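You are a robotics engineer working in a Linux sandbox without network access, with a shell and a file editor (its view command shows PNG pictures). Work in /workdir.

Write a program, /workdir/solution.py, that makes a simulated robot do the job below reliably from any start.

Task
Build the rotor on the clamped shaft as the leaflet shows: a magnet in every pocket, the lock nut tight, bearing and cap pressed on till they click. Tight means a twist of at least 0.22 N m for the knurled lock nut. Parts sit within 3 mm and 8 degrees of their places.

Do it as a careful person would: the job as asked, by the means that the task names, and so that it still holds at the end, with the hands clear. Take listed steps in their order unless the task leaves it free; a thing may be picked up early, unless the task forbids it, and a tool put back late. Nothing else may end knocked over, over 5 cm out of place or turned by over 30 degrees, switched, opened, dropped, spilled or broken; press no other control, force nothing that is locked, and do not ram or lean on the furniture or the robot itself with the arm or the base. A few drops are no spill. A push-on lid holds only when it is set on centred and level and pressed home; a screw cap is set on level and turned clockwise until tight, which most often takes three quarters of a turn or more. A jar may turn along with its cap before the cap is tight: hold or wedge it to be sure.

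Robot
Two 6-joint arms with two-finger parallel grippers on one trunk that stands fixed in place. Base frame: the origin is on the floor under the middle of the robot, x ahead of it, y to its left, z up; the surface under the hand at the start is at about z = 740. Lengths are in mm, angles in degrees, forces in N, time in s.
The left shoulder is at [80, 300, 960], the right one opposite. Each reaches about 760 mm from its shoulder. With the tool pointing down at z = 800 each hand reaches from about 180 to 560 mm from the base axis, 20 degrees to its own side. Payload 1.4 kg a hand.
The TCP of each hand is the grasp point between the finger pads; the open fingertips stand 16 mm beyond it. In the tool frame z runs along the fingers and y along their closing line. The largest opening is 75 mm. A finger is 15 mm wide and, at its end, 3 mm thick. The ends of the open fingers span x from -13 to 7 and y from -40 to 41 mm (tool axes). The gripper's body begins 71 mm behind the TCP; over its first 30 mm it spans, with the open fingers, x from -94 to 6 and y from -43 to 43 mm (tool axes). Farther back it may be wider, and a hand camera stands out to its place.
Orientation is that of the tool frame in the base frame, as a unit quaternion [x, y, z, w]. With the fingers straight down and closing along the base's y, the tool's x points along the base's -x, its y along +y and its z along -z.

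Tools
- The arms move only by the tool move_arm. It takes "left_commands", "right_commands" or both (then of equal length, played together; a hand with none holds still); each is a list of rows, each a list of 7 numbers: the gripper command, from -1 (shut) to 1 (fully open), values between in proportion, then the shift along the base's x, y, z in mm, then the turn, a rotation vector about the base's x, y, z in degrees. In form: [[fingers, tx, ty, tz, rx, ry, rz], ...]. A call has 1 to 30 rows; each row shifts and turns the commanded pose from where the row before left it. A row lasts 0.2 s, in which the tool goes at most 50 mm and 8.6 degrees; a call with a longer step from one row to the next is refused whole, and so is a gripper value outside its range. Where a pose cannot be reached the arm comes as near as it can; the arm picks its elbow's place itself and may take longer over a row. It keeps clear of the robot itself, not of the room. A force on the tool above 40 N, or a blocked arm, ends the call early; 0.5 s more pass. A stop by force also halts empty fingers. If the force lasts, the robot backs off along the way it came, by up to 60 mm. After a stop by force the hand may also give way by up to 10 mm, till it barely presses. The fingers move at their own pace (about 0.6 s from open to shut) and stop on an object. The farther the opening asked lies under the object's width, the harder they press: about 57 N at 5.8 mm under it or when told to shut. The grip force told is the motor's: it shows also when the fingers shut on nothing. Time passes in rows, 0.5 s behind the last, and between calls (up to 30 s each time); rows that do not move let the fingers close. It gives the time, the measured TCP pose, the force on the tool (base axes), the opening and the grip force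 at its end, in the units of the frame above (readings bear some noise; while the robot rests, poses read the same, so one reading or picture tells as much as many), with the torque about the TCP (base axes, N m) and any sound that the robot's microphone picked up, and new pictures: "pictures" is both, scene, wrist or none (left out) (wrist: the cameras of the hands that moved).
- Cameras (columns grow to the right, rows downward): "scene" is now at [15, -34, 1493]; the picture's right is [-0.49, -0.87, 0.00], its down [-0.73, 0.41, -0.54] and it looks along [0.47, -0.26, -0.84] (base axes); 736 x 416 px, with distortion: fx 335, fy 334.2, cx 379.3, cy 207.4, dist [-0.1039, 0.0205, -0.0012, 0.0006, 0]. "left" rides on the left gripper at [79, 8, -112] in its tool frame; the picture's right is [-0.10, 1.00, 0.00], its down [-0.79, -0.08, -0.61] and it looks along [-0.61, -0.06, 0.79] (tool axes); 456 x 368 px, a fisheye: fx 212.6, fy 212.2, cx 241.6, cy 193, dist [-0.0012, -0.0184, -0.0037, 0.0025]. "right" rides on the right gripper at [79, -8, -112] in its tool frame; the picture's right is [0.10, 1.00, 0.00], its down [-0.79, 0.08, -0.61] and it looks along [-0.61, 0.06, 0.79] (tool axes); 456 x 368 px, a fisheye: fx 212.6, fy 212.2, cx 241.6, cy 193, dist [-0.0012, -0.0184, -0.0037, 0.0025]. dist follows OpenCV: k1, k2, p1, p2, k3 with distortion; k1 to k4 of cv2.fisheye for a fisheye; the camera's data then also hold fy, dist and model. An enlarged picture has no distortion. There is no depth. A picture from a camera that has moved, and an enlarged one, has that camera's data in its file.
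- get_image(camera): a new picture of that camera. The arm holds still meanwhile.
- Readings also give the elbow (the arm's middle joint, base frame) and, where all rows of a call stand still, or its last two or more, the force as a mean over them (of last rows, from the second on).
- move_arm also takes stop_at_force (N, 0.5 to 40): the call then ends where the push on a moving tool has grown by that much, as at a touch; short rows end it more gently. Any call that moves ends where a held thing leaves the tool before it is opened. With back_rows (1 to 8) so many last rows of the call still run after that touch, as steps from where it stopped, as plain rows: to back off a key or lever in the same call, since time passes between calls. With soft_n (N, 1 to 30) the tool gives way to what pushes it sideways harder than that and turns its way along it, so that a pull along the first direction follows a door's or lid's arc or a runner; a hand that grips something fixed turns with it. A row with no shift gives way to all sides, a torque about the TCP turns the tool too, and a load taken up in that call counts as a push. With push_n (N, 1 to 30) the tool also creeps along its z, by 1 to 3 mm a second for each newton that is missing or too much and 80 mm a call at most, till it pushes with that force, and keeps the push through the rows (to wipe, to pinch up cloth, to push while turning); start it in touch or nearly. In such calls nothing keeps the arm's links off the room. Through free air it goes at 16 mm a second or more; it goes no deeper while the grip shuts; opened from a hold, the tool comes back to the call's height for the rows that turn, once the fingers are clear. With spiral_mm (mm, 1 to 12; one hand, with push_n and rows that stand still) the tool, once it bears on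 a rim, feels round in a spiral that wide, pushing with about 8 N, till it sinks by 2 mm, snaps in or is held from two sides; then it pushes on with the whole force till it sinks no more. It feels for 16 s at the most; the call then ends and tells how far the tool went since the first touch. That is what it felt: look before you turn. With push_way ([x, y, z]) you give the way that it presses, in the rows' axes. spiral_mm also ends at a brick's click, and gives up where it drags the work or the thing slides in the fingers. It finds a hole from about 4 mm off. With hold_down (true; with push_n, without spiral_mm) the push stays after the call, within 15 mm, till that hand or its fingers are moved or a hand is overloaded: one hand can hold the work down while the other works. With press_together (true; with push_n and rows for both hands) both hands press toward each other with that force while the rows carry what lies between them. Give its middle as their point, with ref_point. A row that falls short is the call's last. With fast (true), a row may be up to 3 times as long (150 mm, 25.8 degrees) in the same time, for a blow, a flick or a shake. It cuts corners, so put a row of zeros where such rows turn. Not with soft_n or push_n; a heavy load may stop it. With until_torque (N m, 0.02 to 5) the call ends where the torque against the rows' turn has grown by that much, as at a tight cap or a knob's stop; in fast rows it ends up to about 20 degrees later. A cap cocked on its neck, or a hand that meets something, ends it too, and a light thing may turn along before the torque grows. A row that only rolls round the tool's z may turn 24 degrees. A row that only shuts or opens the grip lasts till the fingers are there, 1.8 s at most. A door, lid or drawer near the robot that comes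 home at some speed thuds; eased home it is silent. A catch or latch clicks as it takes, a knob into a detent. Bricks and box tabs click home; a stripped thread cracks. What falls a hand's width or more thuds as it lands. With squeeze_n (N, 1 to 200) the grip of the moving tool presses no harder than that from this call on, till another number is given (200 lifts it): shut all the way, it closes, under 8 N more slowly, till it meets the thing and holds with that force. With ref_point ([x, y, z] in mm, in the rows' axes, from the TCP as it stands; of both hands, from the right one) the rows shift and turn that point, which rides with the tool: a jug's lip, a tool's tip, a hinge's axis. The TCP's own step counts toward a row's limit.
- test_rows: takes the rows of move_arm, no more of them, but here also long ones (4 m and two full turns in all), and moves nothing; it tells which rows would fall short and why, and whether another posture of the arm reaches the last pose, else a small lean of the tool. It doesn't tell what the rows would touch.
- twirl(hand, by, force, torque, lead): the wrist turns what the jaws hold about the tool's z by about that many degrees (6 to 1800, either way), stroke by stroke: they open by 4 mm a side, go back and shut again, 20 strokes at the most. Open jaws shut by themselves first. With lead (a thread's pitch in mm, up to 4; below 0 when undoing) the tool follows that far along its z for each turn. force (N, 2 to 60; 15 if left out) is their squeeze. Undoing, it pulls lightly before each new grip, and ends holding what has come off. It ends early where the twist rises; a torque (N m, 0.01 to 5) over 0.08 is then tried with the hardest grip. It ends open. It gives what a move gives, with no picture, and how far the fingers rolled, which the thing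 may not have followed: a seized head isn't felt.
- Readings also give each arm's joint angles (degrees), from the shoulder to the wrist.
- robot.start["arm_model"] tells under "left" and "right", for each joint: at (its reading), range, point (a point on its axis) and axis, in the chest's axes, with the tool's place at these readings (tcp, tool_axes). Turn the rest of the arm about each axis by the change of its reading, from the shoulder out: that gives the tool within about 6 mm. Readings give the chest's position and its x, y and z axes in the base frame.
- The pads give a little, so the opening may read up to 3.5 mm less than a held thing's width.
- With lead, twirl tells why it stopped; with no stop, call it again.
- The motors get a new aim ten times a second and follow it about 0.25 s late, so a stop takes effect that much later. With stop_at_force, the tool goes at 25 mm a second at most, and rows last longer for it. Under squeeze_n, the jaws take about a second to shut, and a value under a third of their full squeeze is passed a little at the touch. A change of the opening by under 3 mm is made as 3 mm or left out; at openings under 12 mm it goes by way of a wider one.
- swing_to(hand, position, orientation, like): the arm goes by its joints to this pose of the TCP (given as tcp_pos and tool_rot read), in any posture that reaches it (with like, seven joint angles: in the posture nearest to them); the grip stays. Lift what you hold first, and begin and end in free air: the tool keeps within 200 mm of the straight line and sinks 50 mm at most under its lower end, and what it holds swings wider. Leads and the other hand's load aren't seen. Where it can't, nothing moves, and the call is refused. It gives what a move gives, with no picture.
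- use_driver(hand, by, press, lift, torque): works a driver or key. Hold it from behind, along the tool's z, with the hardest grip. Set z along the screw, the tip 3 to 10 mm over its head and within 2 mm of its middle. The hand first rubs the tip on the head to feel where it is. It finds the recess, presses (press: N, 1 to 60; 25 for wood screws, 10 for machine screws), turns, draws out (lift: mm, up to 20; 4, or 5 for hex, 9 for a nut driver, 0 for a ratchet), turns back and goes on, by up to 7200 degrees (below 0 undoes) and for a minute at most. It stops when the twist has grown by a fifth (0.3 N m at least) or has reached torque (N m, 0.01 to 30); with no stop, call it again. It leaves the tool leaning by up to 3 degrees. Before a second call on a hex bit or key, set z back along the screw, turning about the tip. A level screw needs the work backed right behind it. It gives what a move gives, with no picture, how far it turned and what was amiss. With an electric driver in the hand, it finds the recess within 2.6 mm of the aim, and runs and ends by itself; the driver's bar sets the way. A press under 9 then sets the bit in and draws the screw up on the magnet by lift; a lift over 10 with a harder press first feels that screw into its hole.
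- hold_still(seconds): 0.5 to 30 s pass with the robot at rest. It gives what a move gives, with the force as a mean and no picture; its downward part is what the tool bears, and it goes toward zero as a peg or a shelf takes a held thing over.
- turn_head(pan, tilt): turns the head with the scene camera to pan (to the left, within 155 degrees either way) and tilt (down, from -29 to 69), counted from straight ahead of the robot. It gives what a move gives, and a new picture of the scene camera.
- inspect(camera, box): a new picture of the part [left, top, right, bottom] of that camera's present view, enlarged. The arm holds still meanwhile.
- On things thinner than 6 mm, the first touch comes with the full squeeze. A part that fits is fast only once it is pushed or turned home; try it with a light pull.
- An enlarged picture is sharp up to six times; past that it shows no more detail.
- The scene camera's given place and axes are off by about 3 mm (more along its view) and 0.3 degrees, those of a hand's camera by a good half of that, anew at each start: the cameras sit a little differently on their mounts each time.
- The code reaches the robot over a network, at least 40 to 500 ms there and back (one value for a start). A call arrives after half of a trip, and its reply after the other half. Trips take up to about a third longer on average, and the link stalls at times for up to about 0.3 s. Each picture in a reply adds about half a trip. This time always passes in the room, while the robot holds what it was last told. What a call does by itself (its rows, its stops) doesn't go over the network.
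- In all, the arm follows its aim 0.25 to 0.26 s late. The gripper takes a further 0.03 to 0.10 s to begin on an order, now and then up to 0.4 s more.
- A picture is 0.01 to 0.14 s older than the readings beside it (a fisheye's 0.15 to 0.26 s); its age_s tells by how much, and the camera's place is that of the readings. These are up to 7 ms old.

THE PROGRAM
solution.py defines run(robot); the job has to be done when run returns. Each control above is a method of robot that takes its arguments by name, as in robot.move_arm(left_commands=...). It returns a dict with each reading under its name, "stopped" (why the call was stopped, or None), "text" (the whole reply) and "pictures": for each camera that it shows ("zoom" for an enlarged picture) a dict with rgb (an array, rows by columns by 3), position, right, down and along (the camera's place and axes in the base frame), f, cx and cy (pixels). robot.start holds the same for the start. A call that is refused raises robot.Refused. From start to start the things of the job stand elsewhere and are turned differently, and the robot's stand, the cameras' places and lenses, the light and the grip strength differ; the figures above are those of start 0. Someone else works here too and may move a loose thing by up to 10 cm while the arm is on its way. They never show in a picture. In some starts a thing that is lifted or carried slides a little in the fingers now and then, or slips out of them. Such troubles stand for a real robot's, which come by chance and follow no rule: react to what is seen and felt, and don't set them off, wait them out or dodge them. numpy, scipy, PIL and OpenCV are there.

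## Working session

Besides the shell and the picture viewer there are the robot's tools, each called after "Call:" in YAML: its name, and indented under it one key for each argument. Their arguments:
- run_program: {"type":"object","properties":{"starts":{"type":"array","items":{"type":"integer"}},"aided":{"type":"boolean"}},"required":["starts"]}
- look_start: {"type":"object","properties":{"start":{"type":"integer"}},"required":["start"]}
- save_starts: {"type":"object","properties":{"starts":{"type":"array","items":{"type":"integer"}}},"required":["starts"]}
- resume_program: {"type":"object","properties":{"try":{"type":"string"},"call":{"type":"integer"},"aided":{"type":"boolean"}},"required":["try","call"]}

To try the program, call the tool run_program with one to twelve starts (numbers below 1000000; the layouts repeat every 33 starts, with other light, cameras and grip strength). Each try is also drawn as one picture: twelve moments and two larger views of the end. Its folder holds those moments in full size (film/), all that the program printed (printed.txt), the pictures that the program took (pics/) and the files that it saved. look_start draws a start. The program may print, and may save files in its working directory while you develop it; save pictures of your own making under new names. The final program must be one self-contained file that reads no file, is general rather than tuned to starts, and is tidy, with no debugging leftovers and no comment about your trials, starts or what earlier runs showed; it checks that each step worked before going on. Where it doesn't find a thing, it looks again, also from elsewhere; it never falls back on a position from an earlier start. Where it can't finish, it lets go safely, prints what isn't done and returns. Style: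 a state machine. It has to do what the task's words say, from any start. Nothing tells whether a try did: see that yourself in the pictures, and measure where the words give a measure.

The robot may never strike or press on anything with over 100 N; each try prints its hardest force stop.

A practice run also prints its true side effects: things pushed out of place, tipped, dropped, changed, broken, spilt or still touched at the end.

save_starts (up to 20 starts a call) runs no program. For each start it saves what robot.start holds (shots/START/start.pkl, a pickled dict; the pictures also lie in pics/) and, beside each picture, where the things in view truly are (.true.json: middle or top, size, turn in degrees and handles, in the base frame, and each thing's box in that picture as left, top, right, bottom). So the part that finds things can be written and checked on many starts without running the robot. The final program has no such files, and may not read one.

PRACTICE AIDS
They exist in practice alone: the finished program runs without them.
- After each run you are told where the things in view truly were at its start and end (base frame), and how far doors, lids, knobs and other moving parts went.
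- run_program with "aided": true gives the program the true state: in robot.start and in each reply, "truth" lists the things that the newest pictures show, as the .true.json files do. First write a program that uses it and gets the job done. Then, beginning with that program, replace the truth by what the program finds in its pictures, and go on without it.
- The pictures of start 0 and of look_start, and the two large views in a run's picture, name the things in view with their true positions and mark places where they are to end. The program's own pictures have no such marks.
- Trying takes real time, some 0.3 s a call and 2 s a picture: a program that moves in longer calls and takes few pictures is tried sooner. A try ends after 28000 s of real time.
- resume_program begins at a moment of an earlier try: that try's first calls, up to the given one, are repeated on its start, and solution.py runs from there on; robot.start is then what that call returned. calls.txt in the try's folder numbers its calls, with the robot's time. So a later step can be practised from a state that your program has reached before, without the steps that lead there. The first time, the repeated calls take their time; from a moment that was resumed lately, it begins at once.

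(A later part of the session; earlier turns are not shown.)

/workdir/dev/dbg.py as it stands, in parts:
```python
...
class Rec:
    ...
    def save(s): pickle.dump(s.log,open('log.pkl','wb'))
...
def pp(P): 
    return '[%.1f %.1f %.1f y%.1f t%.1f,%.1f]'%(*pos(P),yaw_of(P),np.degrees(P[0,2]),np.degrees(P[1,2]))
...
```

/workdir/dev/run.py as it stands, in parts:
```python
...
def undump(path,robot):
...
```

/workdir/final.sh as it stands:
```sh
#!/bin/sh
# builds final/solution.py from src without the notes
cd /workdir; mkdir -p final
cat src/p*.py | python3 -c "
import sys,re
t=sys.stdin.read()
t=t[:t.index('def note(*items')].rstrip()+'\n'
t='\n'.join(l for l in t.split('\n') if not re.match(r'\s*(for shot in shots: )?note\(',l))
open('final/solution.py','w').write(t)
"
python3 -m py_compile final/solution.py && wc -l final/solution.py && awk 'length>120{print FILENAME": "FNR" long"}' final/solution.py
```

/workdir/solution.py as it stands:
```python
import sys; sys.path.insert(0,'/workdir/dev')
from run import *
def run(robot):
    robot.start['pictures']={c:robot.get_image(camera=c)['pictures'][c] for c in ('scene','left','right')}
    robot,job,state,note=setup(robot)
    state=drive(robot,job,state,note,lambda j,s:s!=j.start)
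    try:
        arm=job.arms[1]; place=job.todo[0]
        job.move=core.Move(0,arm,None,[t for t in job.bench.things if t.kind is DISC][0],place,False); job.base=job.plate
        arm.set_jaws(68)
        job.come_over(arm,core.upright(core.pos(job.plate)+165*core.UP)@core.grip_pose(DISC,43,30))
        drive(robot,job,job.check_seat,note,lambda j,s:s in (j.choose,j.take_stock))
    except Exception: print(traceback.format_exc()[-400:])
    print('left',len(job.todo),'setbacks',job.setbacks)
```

```bash
cd /workdir; ./final.sh; python dev/lint.py; cp final/solution.py solution.py; cp final/solution.py final/v083.py; awk 'length>120' solution.py | wc -l; diff final/v080.py final/v083.py
```

```text
2412 final/solution.py
unused: []
plate_edges {'eye'}
core_edges {'eye'}
undefined: set()
0
2147a2148,2153
>     def crosswise(self, height):
>         """The tool's pose round a disc at this height on the shaft, with the jaws across their present line."""
>         facing = yaw_of(self.arm.pose()) + 180
>         tool, facings = self.sweep(self.arm, DISC, height, (15, 25, 35, 45))
>         return tool(max(facings[1:-1], key=lambda other: abs(np.sin(np.radians(other - facing)))))
> 
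2150c2156
<         arm, facing, self.resume = self.arm, yaw_of(self.arm.pose()) + 180, self.check_seat
---
>         arm, self.resume = self.arm, self.check_seat
2152,2153c2158
<         tool, facings = self.sweep(arm, DISC, self.move.place.stack - 3.5, (15, 25, 35, 45))
<         tool = tool(max(facings[1:-1], key=lambda other: abs(np.sin(np.radians(other - facing)))))
---
>         tool = self.crosswise(self.move.place.stack - 3.5)
2160a2166,2180
>     def free_disc(self):
>         """Frees a disc that hangs cocked on the shaft's shoulder: the fingertips press it level and rub it round."""
>         arm, self.resume = self.arm, self.check_seat
>         self.move.checks += 1
>         self.rise(TIP + 12)
>         tool = self.crosswise(SHOULDER + DISC.height - DISC.grip)
>         arm.set_jaws(40)
>         self.come_over(arm, raised(tool, HOVER))
>         arm.descend(tool, (28, 18))
>         arm.move(raised(tool, -7), speed=15.0)
>         ways = [rot_z(yaw_of(tool) + turn)[:3, 0] for turn in (90, 270, 0, 180, 45, 225, 135, 315)]
>         arm.move(*[shift(*8 * way) @ raised(tool, -7) for way in ways], raised(tool, -7), speed=25.0)
>         self.let_go(DISC.opening)
>         return self.check_seat
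> 
2168a2189,2190
>             if self.top is None and self.move.checks < 4:
>                 return self.free_disc
```

Call:
run_program:
  starts: [134,135,136,137,138,193]

```text
start 134: the program ran to its end; ended at 2117 s after 1022 calls; force stops 0; side effects: none; picture: runs/083_start134/film.png
truly, at the start (base frame, mm): balance disc middle [521.0, -217.0, 759.0], turned -90.0 degrees; rotor core middle [263.0, -183.0, 753.0], turned -12.0 degrees; magnet block middle [489.0, 313.0, 759.0], turned -118.0 degrees; magnet block middle [468.0, 272.0, 759.0], turned -118.0 degrees; magnet block middle [447.0, 231.0, 759.0], turned -118.0 degrees; magnet block middle [425.0, 190.0, 759.0], turned -118.0 degrees; magnet block middle [538.0, 287.0, 759.0], turned -118.0 degrees; magnet block middle [517.0, 246.0, 759.0], turned -118.0 degrees; balance disc middle [521.0, -312.0, 759.0], turned -90.0 degrees; rotor core middle [627.0, -414.0, 753.0], turned 53.0 degrees; magnet block middle [495.0, 206.0, 759.0], turned -118.0 degrees; magnet block middle [474.0, 165.0, 759.0], turned -118.0 degrees; magnet block middle [587.0, 262.0, 759.0], turned -118.0 degrees; magnet block middle [565.0, 221.0, 759.0], turned -118.0 degrees; magnet block middle [544.0, 180.0, 759.0], turned -118.0 degrees; magnet block middle [523.0, 139.0, 759.0], turned -118.0 degrees
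truly, at the end (base frame, mm): balance disc middle [455.0, -30.0, 786.0], turned -12.0 degrees; rotor core middle [455.0, -30.0, 828.0], turned -91.0 degrees; magnet block middle [445.0, -10.0, 802.0], turned -154.0 degrees; magnet block middle [443.0, -49.0, 827.0], turned 149.0 degrees; magnet block middle [433.0, -29.0, 802.0], turned -93.0 degrees; magnet block middle [466.0, -49.0, 827.0], turned -151.0 degrees; magnet block middle [477.0, -31.0, 802.0], turned 87.0 degrees; magnet block middle [465.0, -50.0, 802.0], turned 26.0 degrees; balance disc middle [456.0, -30.0, 843.0], turned 0.0 degrees; rotor core middle [455.0, -30.0, 802.0], turned -94.0 degrees; magnet block middle [466.0, -11.0, 827.0], turned 149.0 degrees; magnet block middle [433.0, -29.0, 827.0], turned -91.0 degrees; magnet block middle [444.0, -10.0, 827.0], turned -151.0 degrees; magnet block middle [477.0, -30.0, 827.0], turned -90.0 degrees; knurled lock nut middle [455.0, -30.0, 852.0], turned 178.0 degrees; red-sealed bearing middle [455.0, -30.0, 866.0], turned 48.0 degrees
The rotor is built.

start 135: the program ran to its end; ended at 2072 s after 1066 calls; force stops 0; side effects: none; picture: runs/083_start135/film.png
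truly, at the start (base frame, mm): balance disc middle [521.0, -317.0, 759.0], turned -90.0 degrees; rotor core middle [260.0, -381.0, 753.0], turned -82.0 degrees; magnet block middle [347.0, 132.0, 759.0], turned -112.0 degrees; magnet block middle [330.0, 89.0, 759.0], turned -112.0 degrees; magnet block middle [313.0, 46.0, 759.0], turned -112.0 degrees; magnet block middle [295.0, 4.0, 759.0], turned -112.0 degrees; magnet block middle [398.0, 111.0, 759.0], turned -112.0 degrees; magnet block middle [381.0, 68.0, 759.0], turned -112.0 degrees; balance disc middle [521.0, -412.0, 759.0], turned -90.0 degrees; rotor core middle [706.0, -489.0, 753.0], turned 143.0 degrees; magnet block middle [364.0, 26.0, 759.0], turned -112.0 degrees; magnet block middle [346.0, -17.0, 759.0], turned -112.0 degrees; magnet block middle [449.0, 91.0, 759.0], turned -112.0 degrees; magnet block middle [432.0, 48.0, 759.0], turned -112.0 degrees; magnet block middle [415.0, 5.0, 759.0], turned -112.0 degrees; magnet block middle [397.0, -38.0, 759.0], turned -112.0 degrees
truly, at the end (base frame, mm): balance disc middle [456.0, -130.0, 786.0], turned -171.0 degrees; rotor core middle [455.0, -130.0, 802.0], turned -92.0 degrees; magnet block middle [433.0, -129.0, 802.0], turned -92.0 degrees; magnet block middle [444.0, -110.0, 802.0], turned 28.0 degrees; magnet block middle [465.0, -150.0, 802.0], turned -151.0 degrees; magnet block middle [466.0, -111.0, 802.0], turned -32.0 degrees; magnet block middle [443.0, -149.0, 802.0], turned -31.0 degrees; magnet block middle [432.0, -131.0, 827.0], turned -90.0 degrees; balance disc middle [455.0, -130.0, 843.0], turned -159.0 degrees; rotor core middle [455.0, -130.0, 828.0], turned -89.0 degrees; magnet block middle [466.0,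 -149.0, 827.0], turned -149.0 degrees; magnet block middle [466.0, -110.0, 827.0], turned -29.0 degrees; magnet block middle [444.0, -150.0, 828.0], turned -28.0 degrees; magnet block middle [443.0, -111.0, 827.0], turned 31.0 degrees; magnet block middle [477.0, -130.0, 827.0], turned -90.0 degrees; magnet block middle [477.0, -130.0, 802.0], turned -91.0 degrees
The rotor is built.

start 136: the program ran to its end; ended at 1870 s after 921 calls; force stops 0; side effects: none; picture: runs/083_start136/film.png
truly, at the start (base frame, mm): balance disc middle [485.0, -173.0, 759.0], turned -88.0 degrees; rotor core middle [450.0, -550.0, 753.0], turned -142.0 degrees; magnet block middle [553.0, 281.0, 759.0], turned -120.0 degrees; magnet block middle [530.0, 241.0, 759.0], turned -120.0 degrees; magnet block middle [507.0, 201.0, 759.0], turned -120.0 degrees; magnet block middle [484.0, 161.0, 759.0], turned -120.0 degrees; magnet block middle [600.0, 254.0, 759.0], turned -120.0 degrees; magnet block middle [578.0, 214.0, 759.0], turned -120.0 degrees; balance disc middle [489.0, -268.0, 759.0], turned -88.0 degrees; rotor core middle [524.0, -367.0, 758.0], turned 84.0 degrees; magnet block middle [555.0, 174.0, 759.0], turned -120.0 degrees; magnet block middle [532.0, 134.0, 759.0], turned -120.0 degrees; magnet block middle [648.0, 227.0, 759.0], turned -120.0 degrees; magnet block middle [625.0, 187.0, 759.0], turned -120.0 degrees; magnet block middle [603.0, 147.0, 759.0], turned -120.0 degrees; magnet block middle [580.0, 107.0, 759.0], turned -120.0 degrees
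truly, at the end (base frame, mm): balance disc middle [455.0, -30.0, 786.0], turned -88.0 degrees; rotor core middle [455.0, -30.0, 802.0], turned -89.0 degrees; magnet block middle [444.0, -11.0, 827.0], turned -150.0 degrees; magnet block middle [433.0, -30.0, 802.0], turned -91.0 degrees; magnet block middle [444.0, -49.0, 827.0], turned 150.0 degrees; magnet block middle [477.0, -30.0, 827.0], turned -90.0 degrees; magnet block middle [466.0, -11.0, 827.0], turned 150.0 degrees; balance disc middle [455.0, -30.0, 843.0], turned -68.0 degrees; rotor core middle [455.0, -30.0, 828.0], turned -90.0 degrees; magnet block middle [467.0, -49.0, 802.0], turned 31.0 degrees; magnet block middle [466.0, -49.0, 827.0], turned -150.0 degrees; knurled lock nut middle [455.0, -30.0, 852.0], turned 86.0 degrees; red-sealed bearing middle [455.0, -30.0, 866.0], turned -137.0 degrees; encoder cap middle [455.0, -30.0, 880.0], turned 142.0 degrees
The rotor is built.

start 137: the program ran to its end; ended at 1573 s after 892 calls; force stops 0; side effects: none; picture: runs/083_start137/film.png
truly, at the start (base frame, mm): balance disc middle [521.0, -267.0, 759.0], turned -90.0 degrees; rotor core middle [313.0, -110.0, 753.0], turned -64.0 degrees; magnet block middle [381.0, 150.0, 759.0], turned -81.0 degrees; magnet block middle [388.0, 105.0, 759.0], turned -81.0 degrees; magnet block middle [395.0, 60.0, 759.0], turned -81.0 degrees; magnet block middle [403.0, 14.0, 759.0], turned -81.0 degrees; magnet block middle [435.0, 159.0, 759.0], turned -81.0 degrees; magnet block middle [443.0, 114.0, 759.0], turned -81.0 degrees; balance disc middle [521.0, -362.0, 759.0], turned -90.0 degrees; rotor core middle [390.0, -429.0, 756.0], turned -120.0 degrees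; magnet block middle [450.0, 68.0, 759.0], turned -81.0 degrees; magnet block middle [457.0, 23.0, 759.0], turned -81.0 degrees; magnet block middle [490.0, 168.0, 759.0], turned -81.0 degrees; magnet block middle [497.0, 122.0, 759.0], turned -81.0 degrees; magnet block middle [504.0, 77.0, 759.0], turned -81.0 degrees; magnet block middle [511.0, 32.0, 759.0], turned -81.0 degrees
truly, at the end (base frame, mm): balance disc middle [455.0, -80.0, 843.0], turned -40.0 degrees; rotor core middle [455.0, -80.0, 828.0], turned -90.0 degrees; magnet block middle [466.0, -100.0, 828.0], turned -150.0 degrees; magnet block middle [477.0, -81.0, 802.0], turned -94.0 degrees; magnet block middle [467.0, -61.0, 827.0], turned -31.0 degrees; magnet block middle [465.0, -100.0, 802.0], turned -153.0 degrees; magnet block middle [433.0, -80.0, 827.0], turned -91.0 degrees; magnet block middle [443.0, -99.0, 802.0], turned -33.0 degrees; balance disc middle [455.0, -80.0, 786.0], turned -32.0 degrees; rotor core middle [455.0, -80.0, 802.0], turned -93.0 degrees; magnet block middle [477.0, -80.0, 827.0], turned -91.0 degrees; magnet block middle [467.0, -62.0, 802.0], turned -34.0 degrees; magnet block middle [444.0, -61.0, 827.0], turned -150.0 degrees; magnet block middle [445.0, -60.0, 802.0], turned -153.0 degrees; magnet block middle [444.0, -100.0, 827.0], turned -31.0 degrees; knurled lock nut middle [455.0, -80.0, 852.0], turned -163.0 degrees
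The rotor is built.

start 138: the program ran to its end; ended at 1830 s after 970 calls; force stops 0; side effects: none; picture: runs/083_start138/film.png
truly, at the start (base frame, mm): balance disc middle [533.0, -291.0, 759.0], turned -86.0 degrees; rotor core middle [593.0, 0.0, 753.0], turned 39.0 degrees; magnet block middle [359.0, 220.0, 759.0], turned -72.0 degrees; magnet block middle [373.0, 176.0, 759.0], turned -72.0 degrees; magnet block middle [387.0, 133.0, 759.0], turned -72.0 degrees; magnet block middle [402.0, 89.0, 759.0], turned -72.0 degrees; magnet block middle [411.0, 237.0, 759.0], turned -72.0 degrees; magnet block middle [425.0, 194.0, 759.0], turned -72.0 degrees; balance disc middle [541.0, -386.0, 759.0], turned -86.0 degrees; rotor core middle [340.0, -483.0, 753.0], turned 100.0 degrees; magnet block middle [439.0, 150.0, 759.0], turned -72.0 degrees; magnet block middle [454.0, 106.0, 759.0], turned -72.0 degrees; magnet block middle [463.0, 254.0, 759.0], turned -72.0 degrees; magnet block middle [477.0, 211.0, 759.0], turned -72.0 degrees; magnet block middle [492.0, 167.0, 759.0], turned -72.0 degrees; magnet block middle [506.0, 123.0, 759.0], turned -72.0 degrees
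truly, at the end (base frame, mm): balance disc middle [456.0, -80.0, 786.0], turned -106.0 degrees; rotor core middle [455.0, -80.0, 802.0], turned -90.0 degrees; magnet block middle [433.0, -80.0, 827.0], turned -91.0 degrees; magnet block middle [444.0, -99.0, 827.0], turned -30.0 degrees; magnet block middle [477.0, -79.0, 802.0], turned -90.0 degrees; magnet block middle [467.0, -99.0, 802.0], turned -150.0 degrees; magnet block middle [466.0, -99.0, 827.0], turned -150.0 degrees; magnet block middle [466.0, -60.0, 802.0], turned -30.0 degrees; balance disc middle [455.0, -80.0, 843.0], turned -86.0 degrees; rotor core middle [455.0, -80.0, 828.0], turned -91.0 degrees; magnet block middle [444.0, -99.0, 802.0], turned -30.0 degrees; magnet block middle [477.0, -80.0, 827.0], turned -90.0 degrees; magnet block middle [444.0, -61.0, 802.0], turned -150.0 degrees; magnet block middle [466.0, -61.0, 827.0], turned -29.0 degrees; magnet block middle [433.0, -80.0, 802.0], turned -90.0 degrees; knurled lock nut middle [455.0, -80.0, 852.0], turned 60.0 degrees
The rotor is built.

start 193: the program ran to its end; ended at 1962 s after 1043 calls; force stops 0; side effects: none; picture: runs/083_start193/film.png
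truly, at the start (base frame, mm): balance disc middle [573.0, -94.0, 759.0], turned -91.0 degrees; rotor core middle [295.0, -156.0, 753.0], turned 15.0 degrees; magnet block middle [337.0, 320.0, 759.0], turned -73.0 degrees; magnet block middle [350.0, 276.0, 759.0], turned -73.0 degrees; magnet block middle [363.0, 232.0, 759.0], turned -73.0 degrees; magnet block middle [376.0, 188.0, 759.0], turned -73.0 degrees; magnet block middle [389.0, 336.0, 759.0], turned -73.0 degrees; magnet block middle [402.0, 291.0, 759.0], turned -73.0 degrees; balance disc middle [572.0, -189.0, 759.0], turned -91.0 degrees; rotor core middle [384.0, 77.0, 753.0], turned -94.0 degrees; magnet block middle [416.0, 247.0, 759.0], turned -73.0 degrees; magnet block middle [429.0, 203.0, 759.0], turned -73.0 degrees; magnet block middle [442.0, 351.0, 759.0], turned -73.0 degrees; magnet block middle [455.0, 307.0, 759.0], turned -73.0 degrees; magnet block middle [468.0, 263.0, 759.0], turned -73.0 degrees; magnet block middle [481.0, 219.0, 759.0], turned -73.0 degrees
truly, at the end (base frame, mm): balance disc middle [505.0, 70.0, 786.0], turned -40.0 degrees; rotor core middle [505.0, 70.0, 802.0], turned -88.0 degrees; magnet block middle [517.0, 51.0, 802.0], turned -148.0 degrees; magnet block middle [527.0, 71.0, 827.0], turned -89.0 degrees; magnet block middle [517.0, 51.0, 827.0], turned -149.0 degrees; magnet block middle [494.0, 51.0, 802.0], turned -28.0 degrees; magnet block middle [494.0, 51.0, 827.0], turned -29.0 degrees; magnet block middle [493.0, 89.0, 827.0], turned -149.0 degrees; balance disc middle [505.0, 71.0, 843.0], turned -32.0 degrees; rotor core middle [505.0, 70.0, 828.0], turned -89.0 degrees; magnet block middle [516.0, 90.0, 827.0], turned -28.0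 degrees; magnet block middle [482.0, 70.0, 827.0], turned -89.0 degrees; magnet block middle [483.0, 69.0, 802.0], turned -89.0 degrees; magnet block middle [493.0, 89.0, 802.0], turned -149.0 degrees; magnet block middle [516.0, 90.0, 802.0], turned -28.0 degrees; knurled lock nut middle [505.0, 70.0, 852.0], turned -47.0 degrees
The rotor is built.
```

```bash
cd /workdir; cmp solution.py final/v083.py
```

```text
(no output)
```

Call:
run_program:
  starts: [139,140,141,241]

```text
start 139: the program ran to its end; ended at 1764 s after 907 calls; force stops 0; side effects: none; picture: runs/084_start139/film.png
truly, at the start (base frame, mm): balance disc middle [416.0, -115.0, 759.0], turned -74.0 degrees; rotor core middle [557.0, 78.0, 753.0], turned 84.0 degrees; magnet block middle [476.0, 286.0, 759.0], turned -67.0 degrees; magnet block middle [493.0, 244.0, 759.0], turned -67.0 degrees; magnet block middle [511.0, 201.0, 759.0], turned -67.0 degrees; magnet block middle [529.0, 159.0, 759.0], turned -67.0 degrees; magnet block middle [526.0, 307.0, 759.0], turned -67.0 degrees; magnet block middle [544.0, 265.0, 759.0], turned -67.0 degrees; balance disc middle [442.0, -207.0, 759.0], turned -74.0 degrees; rotor core middle [592.0, -73.0, 753.0], turned -42.0 degrees; magnet block middle [562.0, 222.0, 759.0], turned -67.0 degrees; magnet block middle [580.0, 180.0, 759.0], turned -67.0 degrees; magnet block middle [577.0, 329.0, 759.0], turned -67.0 degrees; magnet block middle [595.0, 286.0, 759.0], turned -67.0 degrees; magnet block middle [613.0, 244.0, 759.0], turned -67.0 degrees; magnet block middle [630.0, 201.0, 759.0], turned -67.0 degrees
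truly, at the end (base frame, mm): balance disc middle [455.0, 70.0, 786.0], turned -161.0 degrees; rotor core middle [455.0, 70.0, 828.0], turned -98.0 degrees; magnet block middle [469.0, 87.0, 802.0], turned -38.0 degrees; magnet block middle [446.0, 91.0, 827.0], turned -158.0 degrees; magnet block middle [469.0, 88.0, 827.0], turned -38.0 degrees; magnet block middle [441.0, 53.0, 802.0], turned 142.0 degrees; balance disc middle [455.0, 70.0, 843.0], turned -84.0 degrees; rotor core middle [455.0, 70.0, 802.0], turned -98.0 degrees; magnet block middle [463.0, 49.0, 802.0], turned -158.0 degrees; magnet block middle [477.0, 67.0, 802.0], turned -98.0 degrees; magnet block middle [463.0, 49.0, 827.0], turned -158.0 degrees; magnet block middle [446.0, 91.0, 802.0], turned -158.0 degrees; magnet block middle [432.0, 73.0, 802.0], turned -98.0 degrees; knurled lock nut middle [455.0, 70.0, 852.0], turned 180.0 degrees; red-sealed bearing middle [455.0, 70.0, 866.0], turned 80.0 degrees; encoder cap middle [455.0, 70.0, 880.0], turned 128.0 degrees
The rotor is built.

start 140: the program ran to its end; ended at 1991 s after 973 calls; force stops 0; side effects: none; picture: runs/084_start140/film.png
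truly, at the start (base frame, mm): balance disc middle [577.0, -179.0, 759.0], turned -65.0 degrees; rotor core middle [381.0, -16.0, 753.0], turned -140.0 degrees; magnet block middle [391.0, 274.0, 759.0], turned -113.0 degrees; magnet block middle [373.0, 231.0, 759.0], turned -113.0 degrees; magnet block middle [355.0, 189.0, 759.0], turned -113.0 degrees; magnet block middle [337.0, 147.0, 759.0], turned -113.0 degrees; magnet block middle [442.0, 252.0, 759.0], turned -113.0 degrees; magnet block middle [424.0, 210.0, 759.0], turned -113.0 degrees; balance disc middle [617.0, -266.0, 759.0], turned -65.0 degrees; rotor core middle [363.0, -200.0, 753.0], turned -23.0 degrees; magnet block middle [406.0, 167.0, 759.0], turned -113.0 degrees; magnet block middle [388.0, 125.0, 759.0], turned -113.0 degrees; magnet block middle [492.0, 230.0, 759.0], turned -113.0 degrees; magnet block middle [474.0, 188.0, 759.0], turned -113.0 degrees; magnet block middle [456.0, 146.0, 759.0], turned -113.0 degrees; magnet block middle [438.0, 104.0, 759.0], turned -113.0 degrees
truly, at the end (base frame, mm): balance disc middle [505.0, -30.0, 843.0], turned -54.0 degrees; rotor core middle [505.0, -30.0, 828.0], turned -90.0 degrees; magnet block middle [494.0, -11.0, 827.0], turned -150.0 degrees; magnet block middle [483.0, -30.0, 802.0], turned -91.0 degrees; magnet block middle [494.0, -11.0, 802.0], turned -152.0 degrees; magnet block middle [527.0, -31.0, 802.0], turned -91.0 degrees; magnet block middle [517.0, -11.0, 802.0], turned 149.0 degrees; magnet block middle [516.0, -11.0, 827.0], turned 151.0 degrees; balance disc middle [505.0, -30.0, 786.0], turned -46.0 degrees; rotor core middle [505.0, -30.0, 802.0], turned -92.0 degrees; magnet block middle [516.0,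 -50.0, 802.0], turned -151.0 degrees; magnet block middle [527.0, -30.0, 827.0], turned -90.0 degrees; magnet block middle [516.0, -49.0, 827.0], turned 31.0 degrees; magnet block middle [483.0, -30.0, 827.0], turned -90.0 degrees; magnet block middle [494.0, -49.0, 827.0], turned -30.0 degrees; magnet block middle [494.0, -49.0, 802.0], turned 149.0 degrees
The rotor is built.

start 141: the program ran to its end; ended at 1889 s after 957 calls; force stops 0; side effects: none; picture: runs/084_start141/film.png
truly, at the start (base frame, mm): balance disc middle [490.0, -131.0, 759.0], turned -90.0 degrees; rotor core middle [637.0, -189.0, 753.0], turned -101.0 degrees; magnet block middle [412.0, 356.0, 759.0], turned -67.0 degrees; magnet block middle [430.0, 314.0, 759.0], turned -67.0 degrees; magnet block middle [448.0, 271.0, 759.0], turned -67.0 degrees; magnet block middle [466.0, 229.0, 759.0], turned -67.0 degrees; magnet block middle [463.0, 378.0, 759.0], turned -67.0 degrees; magnet block middle [481.0, 335.0, 759.0], turned -67.0 degrees; balance disc middle [490.0, -226.0, 759.0], turned -90.0 degrees; rotor core middle [620.0, -86.0, 753.0], turned -32.0 degrees; magnet block middle [499.0, 293.0, 759.0], turned -67.0 degrees; magnet block middle [516.0, 250.0, 759.0], turned -67.0 degrees; magnet block middle [514.0, 399.0, 759.0], turned -67.0 degrees; magnet block middle [532.0, 356.0, 759.0], turned -67.0 degrees; magnet block middle [549.0, 314.0, 759.0], turned -67.0 degrees; magnet block middle [567.0, 272.0, 759.0], turned -67.0 degrees
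truly, at the end (base frame, mm): balance disc middle [455.0, 70.0, 786.0], turned -59.0 degrees; rotor core middle [455.0, 70.0, 802.0], turned -90.0 degrees; magnet block middle [477.0, 70.0, 802.0], turned -90.0 degrees; magnet block middle [466.0, 89.0, 802.0], turned -30.0 degrees; magnet block middle [466.0, 51.0, 827.0], turned -151.0 degrees; magnet block middle [477.0, 70.0, 827.0], turned -91.0 degrees; magnet block middle [445.0, 90.0, 827.0], turned -151.0 degrees; magnet block middle [444.0, 90.0, 802.0], turned -150.0 degrees; balance disc middle [455.0, 70.0, 843.0], turned -139.0 degrees; rotor core middle [455.0, 70.0, 828.0], turned -92.0 degrees; magnet block middle [433.0, 71.0, 827.0], turned -92.0 degrees; magnet block middle [444.0, 51.0, 802.0], turned 149.0 degrees; magnet block middle [466.0, 51.0, 802.0], turned -150.0 degrees; magnet block middle [443.0, 51.0, 827.0], turned 149.0 degrees; magnet block middle [432.0, 70.0, 802.0], turned -91.0 degrees; knurled lock nut middle [455.0, 70.0, 852.0], turned 75.0 degrees
The rotor is built.

start 241: the program ran to its end; ended at 2328 s after 1220 calls; force stops 1, the hardest at 40 N; side effects: none; picture: runs/084_start241/film.png
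truly, at the start (base frame, mm): balance disc middle [653.0, 262.0, 759.0], turned -44.0 degrees; rotor core middle [580.0, 215.0, 758.0], turned -132.0 degrees; magnet block middle [200.0, 355.0, 759.0], turned -66.0 degrees; magnet block middle [219.0, 313.0, 759.0], turned -66.0 degrees; magnet block middle [213.0, 462.0, 759.0], turned -66.0 degrees; magnet block middle [231.0, 420.0, 759.0], turned -66.0 degrees; balance disc middle [721.0, 196.0, 759.0], turned -44.0 degrees; rotor core middle [454.0, 120.0, 753.0], turned 85.0 degrees; magnet block middle [250.0, 378.0, 759.0], turned -66.0 degrees; magnet block middle [269.0, 336.0, 759.0], turned -66.0 degrees; magnet block middle [263.0, 484.0, 759.0], turned -66.0 degrees; magnet block middle [282.0, 442.0, 759.0], turned -66.0 degrees; magnet block middle [300.0, 400.0, 759.0], turned -66.0 degrees; magnet block middle [319.0, 358.0, 759.0], turned -66.0 degrees; knurled lock nut middle [541.0, 395.0, 746.0], turned -25.0 degrees; red-sealed bearing middle [350.0, 244.0, 744.0], turned -97.0 degrees
truly, at the end (base frame, mm): balance disc middle [450.0, 336.0, 843.0], turned -142.0 degrees; rotor core middle [449.0, 336.0, 802.0], turned -45.0 degrees; magnet block middle [443.0, 357.0, 827.0], turned 16.0 degrees; magnet block middle [433.0, 320.0, 827.0], turned -45.0 degrees; magnet block middle [443.0, 358.0, 802.0], turned 14.0 degrees; magnet block middle [454.0, 314.0, 802.0], turned -165.0 degrees; balance disc middle [449.0, 335.0, 786.0], turned -109.0 degrees; rotor core middle [449.0, 336.0, 828.0], turned -45.0 degrees; magnet block middle [427.0, 341.0, 827.0], turned -104.0 degrees; magnet block middle [471.0, 330.0, 802.0], turned -105.0 degrees; magnet block middle [464.0, 352.0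, 802.0], turned -45.0 degrees; magnet block middle [470.0, 330.0, 827.0], turned -105.0 degrees; magnet block middle [464.0, 352.0, 827.0], turned -45.0 degrees; magnet block middle [433.0, 320.0, 802.0], turned -45.0 degrees; knurled lock nut middle [449.0, 336.0, 852.0], turned -90.0 degrees; red-sealed bearing middle [449.0, 336.0, 866.0], turned 169.0 degrees
The rotor is built.
```

```bash
cd /workdir; cmp solution.py final/v083.py && echo same; timeout 60 python - <<'E'
import glob,os,json,numpy as np
from PIL import Image,ImageDraw
runs=sorted(glob.glob('runs/083_*')+glob.glob('runs/084_*'))
W=Image.new('RGB',(5*300,2*300))
for i,r in enumerate(runs):
    ps=sorted(glob.glob(r+'/pics/*_zoom.png'),key=lambda s:int(os.path.basename(s).split('_')[0]))
    im=Image.open(ps[-2]).convert('RGB').resize((300,300)); im.paste(Image.open(ps[-1]).convert('RGB').resize((110,110)),(190,190))
    ImageDraw.Draw(im).text((4,4),r[9:],fill='yellow'); W.paste(im,(i%5*300,i//5*300))
    c=[l.split() for l in open(r+'/calls.txt')]; n=0; runs_=[]
    for k,x in enumerate(c):
        if x[3]=='inspect': n+=1
        else:
            if n>=9: runs_.append(int(float(c[k-1][1])))
            n=0
    print(r[9:],'re-surveys at',runs_[1:])
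W.save('pics/end.png')
E
grep -h " plate " runs/0[67]*_start73/notes.txt runs/0[67]*_start40/notes.txt 2>/dev/null | grep -v " plate .* \[-\?[0-9]\.[0-9] " | head -3; grep -v "move_arm$\|inspect$" runs/084_start241/calls.txt | head -5
```

```text
same
start134 re-surveys at [1991]
start135 re-surveys at []
start136 re-surveys at []
start137 re-surveys at []
start138 re-surveys at [298]
start193 re-surveys at []
start139 re-surveys at []
start140 re-surveys at []
start141 re-surveys at [721, 1235]
start241 re-surveys at [442, 1090, 1328]
15 plate 0.95
15 plate 0.97
1 1.7 s swing_to
2 3.3 s swing_to
3 4.6 s turn_head
```

View /workdir/pics/end.png

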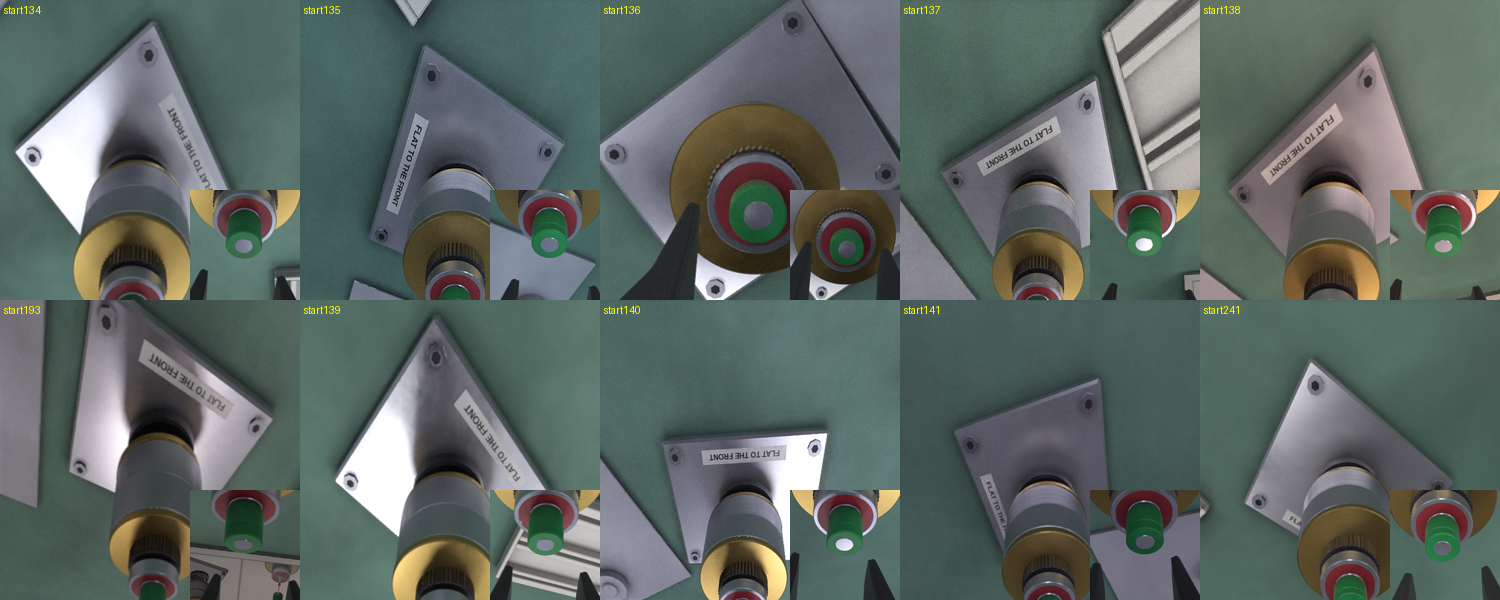

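View /workdir/runs/084_start241/film.png

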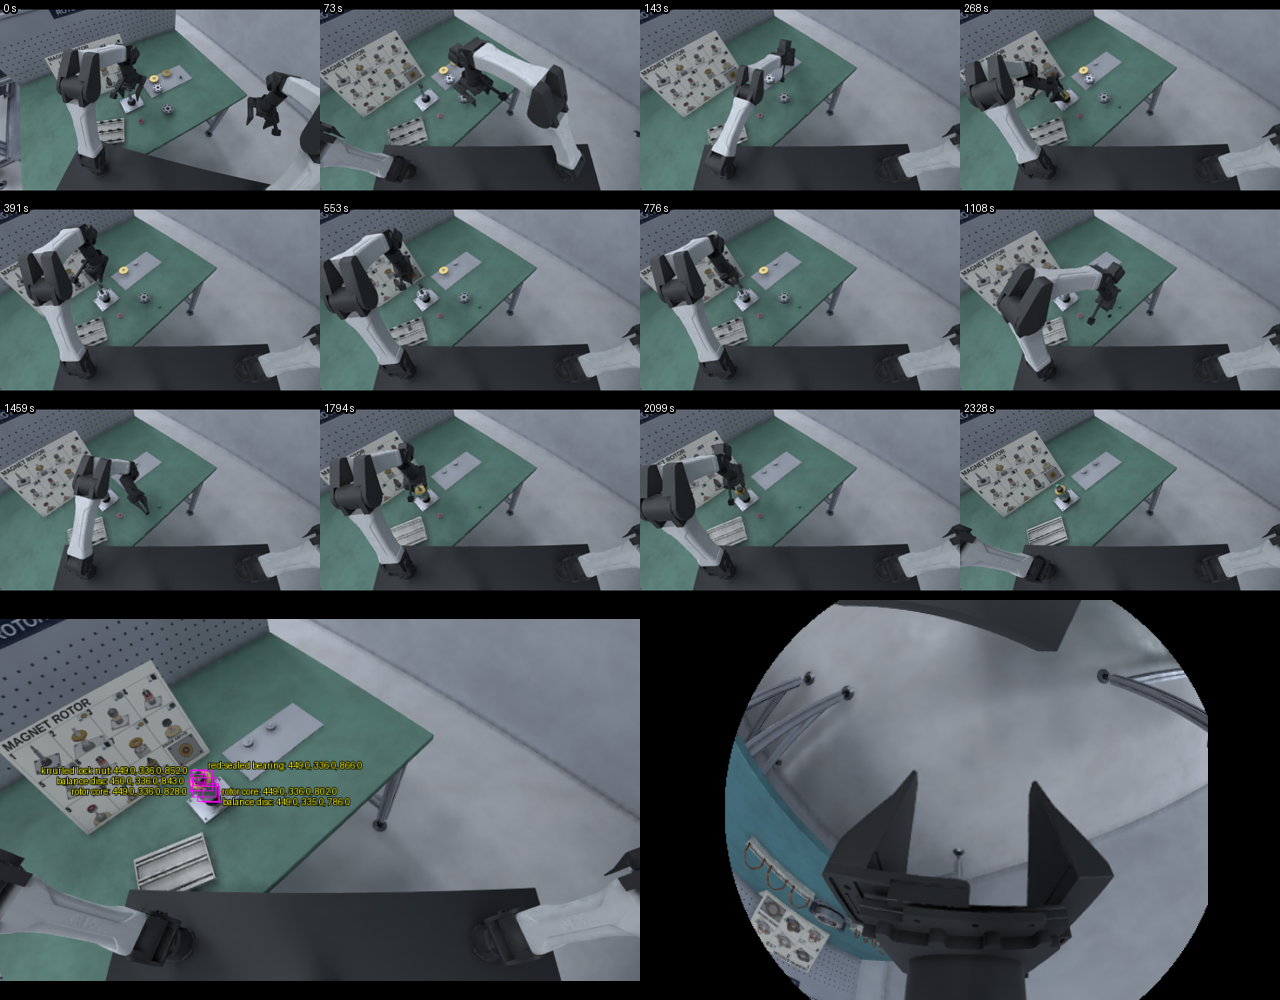

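```bash
cd /workdir; grep -h -m1 " plate .*\[[0-9][0-9][0-9]" runs/0[4567]*_start{7,40,73}/notes.txt 2>/dev/null | head -4; cmp solution.py final/v083.py && echo final; grep -c "open(\|/workdir" solution.py
```

```text
final
0
```

```bash
cd /workdir; for r in runs/*_start{7,40,73}; do [ -f $r/notes.txt ] && grep -m1 " plate " $r/notes.txt | cut -c1-90; done | tail -4; timeout 40 python - <<'E'
import sys,glob,pickle; sys.path.insert(0,'dev')
from run import *
for r in ('066_start73','065_start40'):
    try:
        ns=sorted(int(os.path.basename(p)[:-4]) for p in glob.glob('runs/%s/st/*.pkl'%r))
        job,_=undump('runs/%s/st/%d.pkl'%(r,ns[2]),object()); print(r,pp(job.plate))
    except Exception as e: print(r,repr(e)[:100])
E
```

```text
94 plate 0.93 [-1.6 -0.3 1.6 y-0.2 t0.1,0.0]
15 plate 0.95
15 plate 0.97
15 plate 0.95
066_start73 [451.2 67.9 740.1 y179.7 t-0.0,-0.0]
065_start40 [452.8 76.1 742.2 y180.0 t-0.1,-0.0]
```

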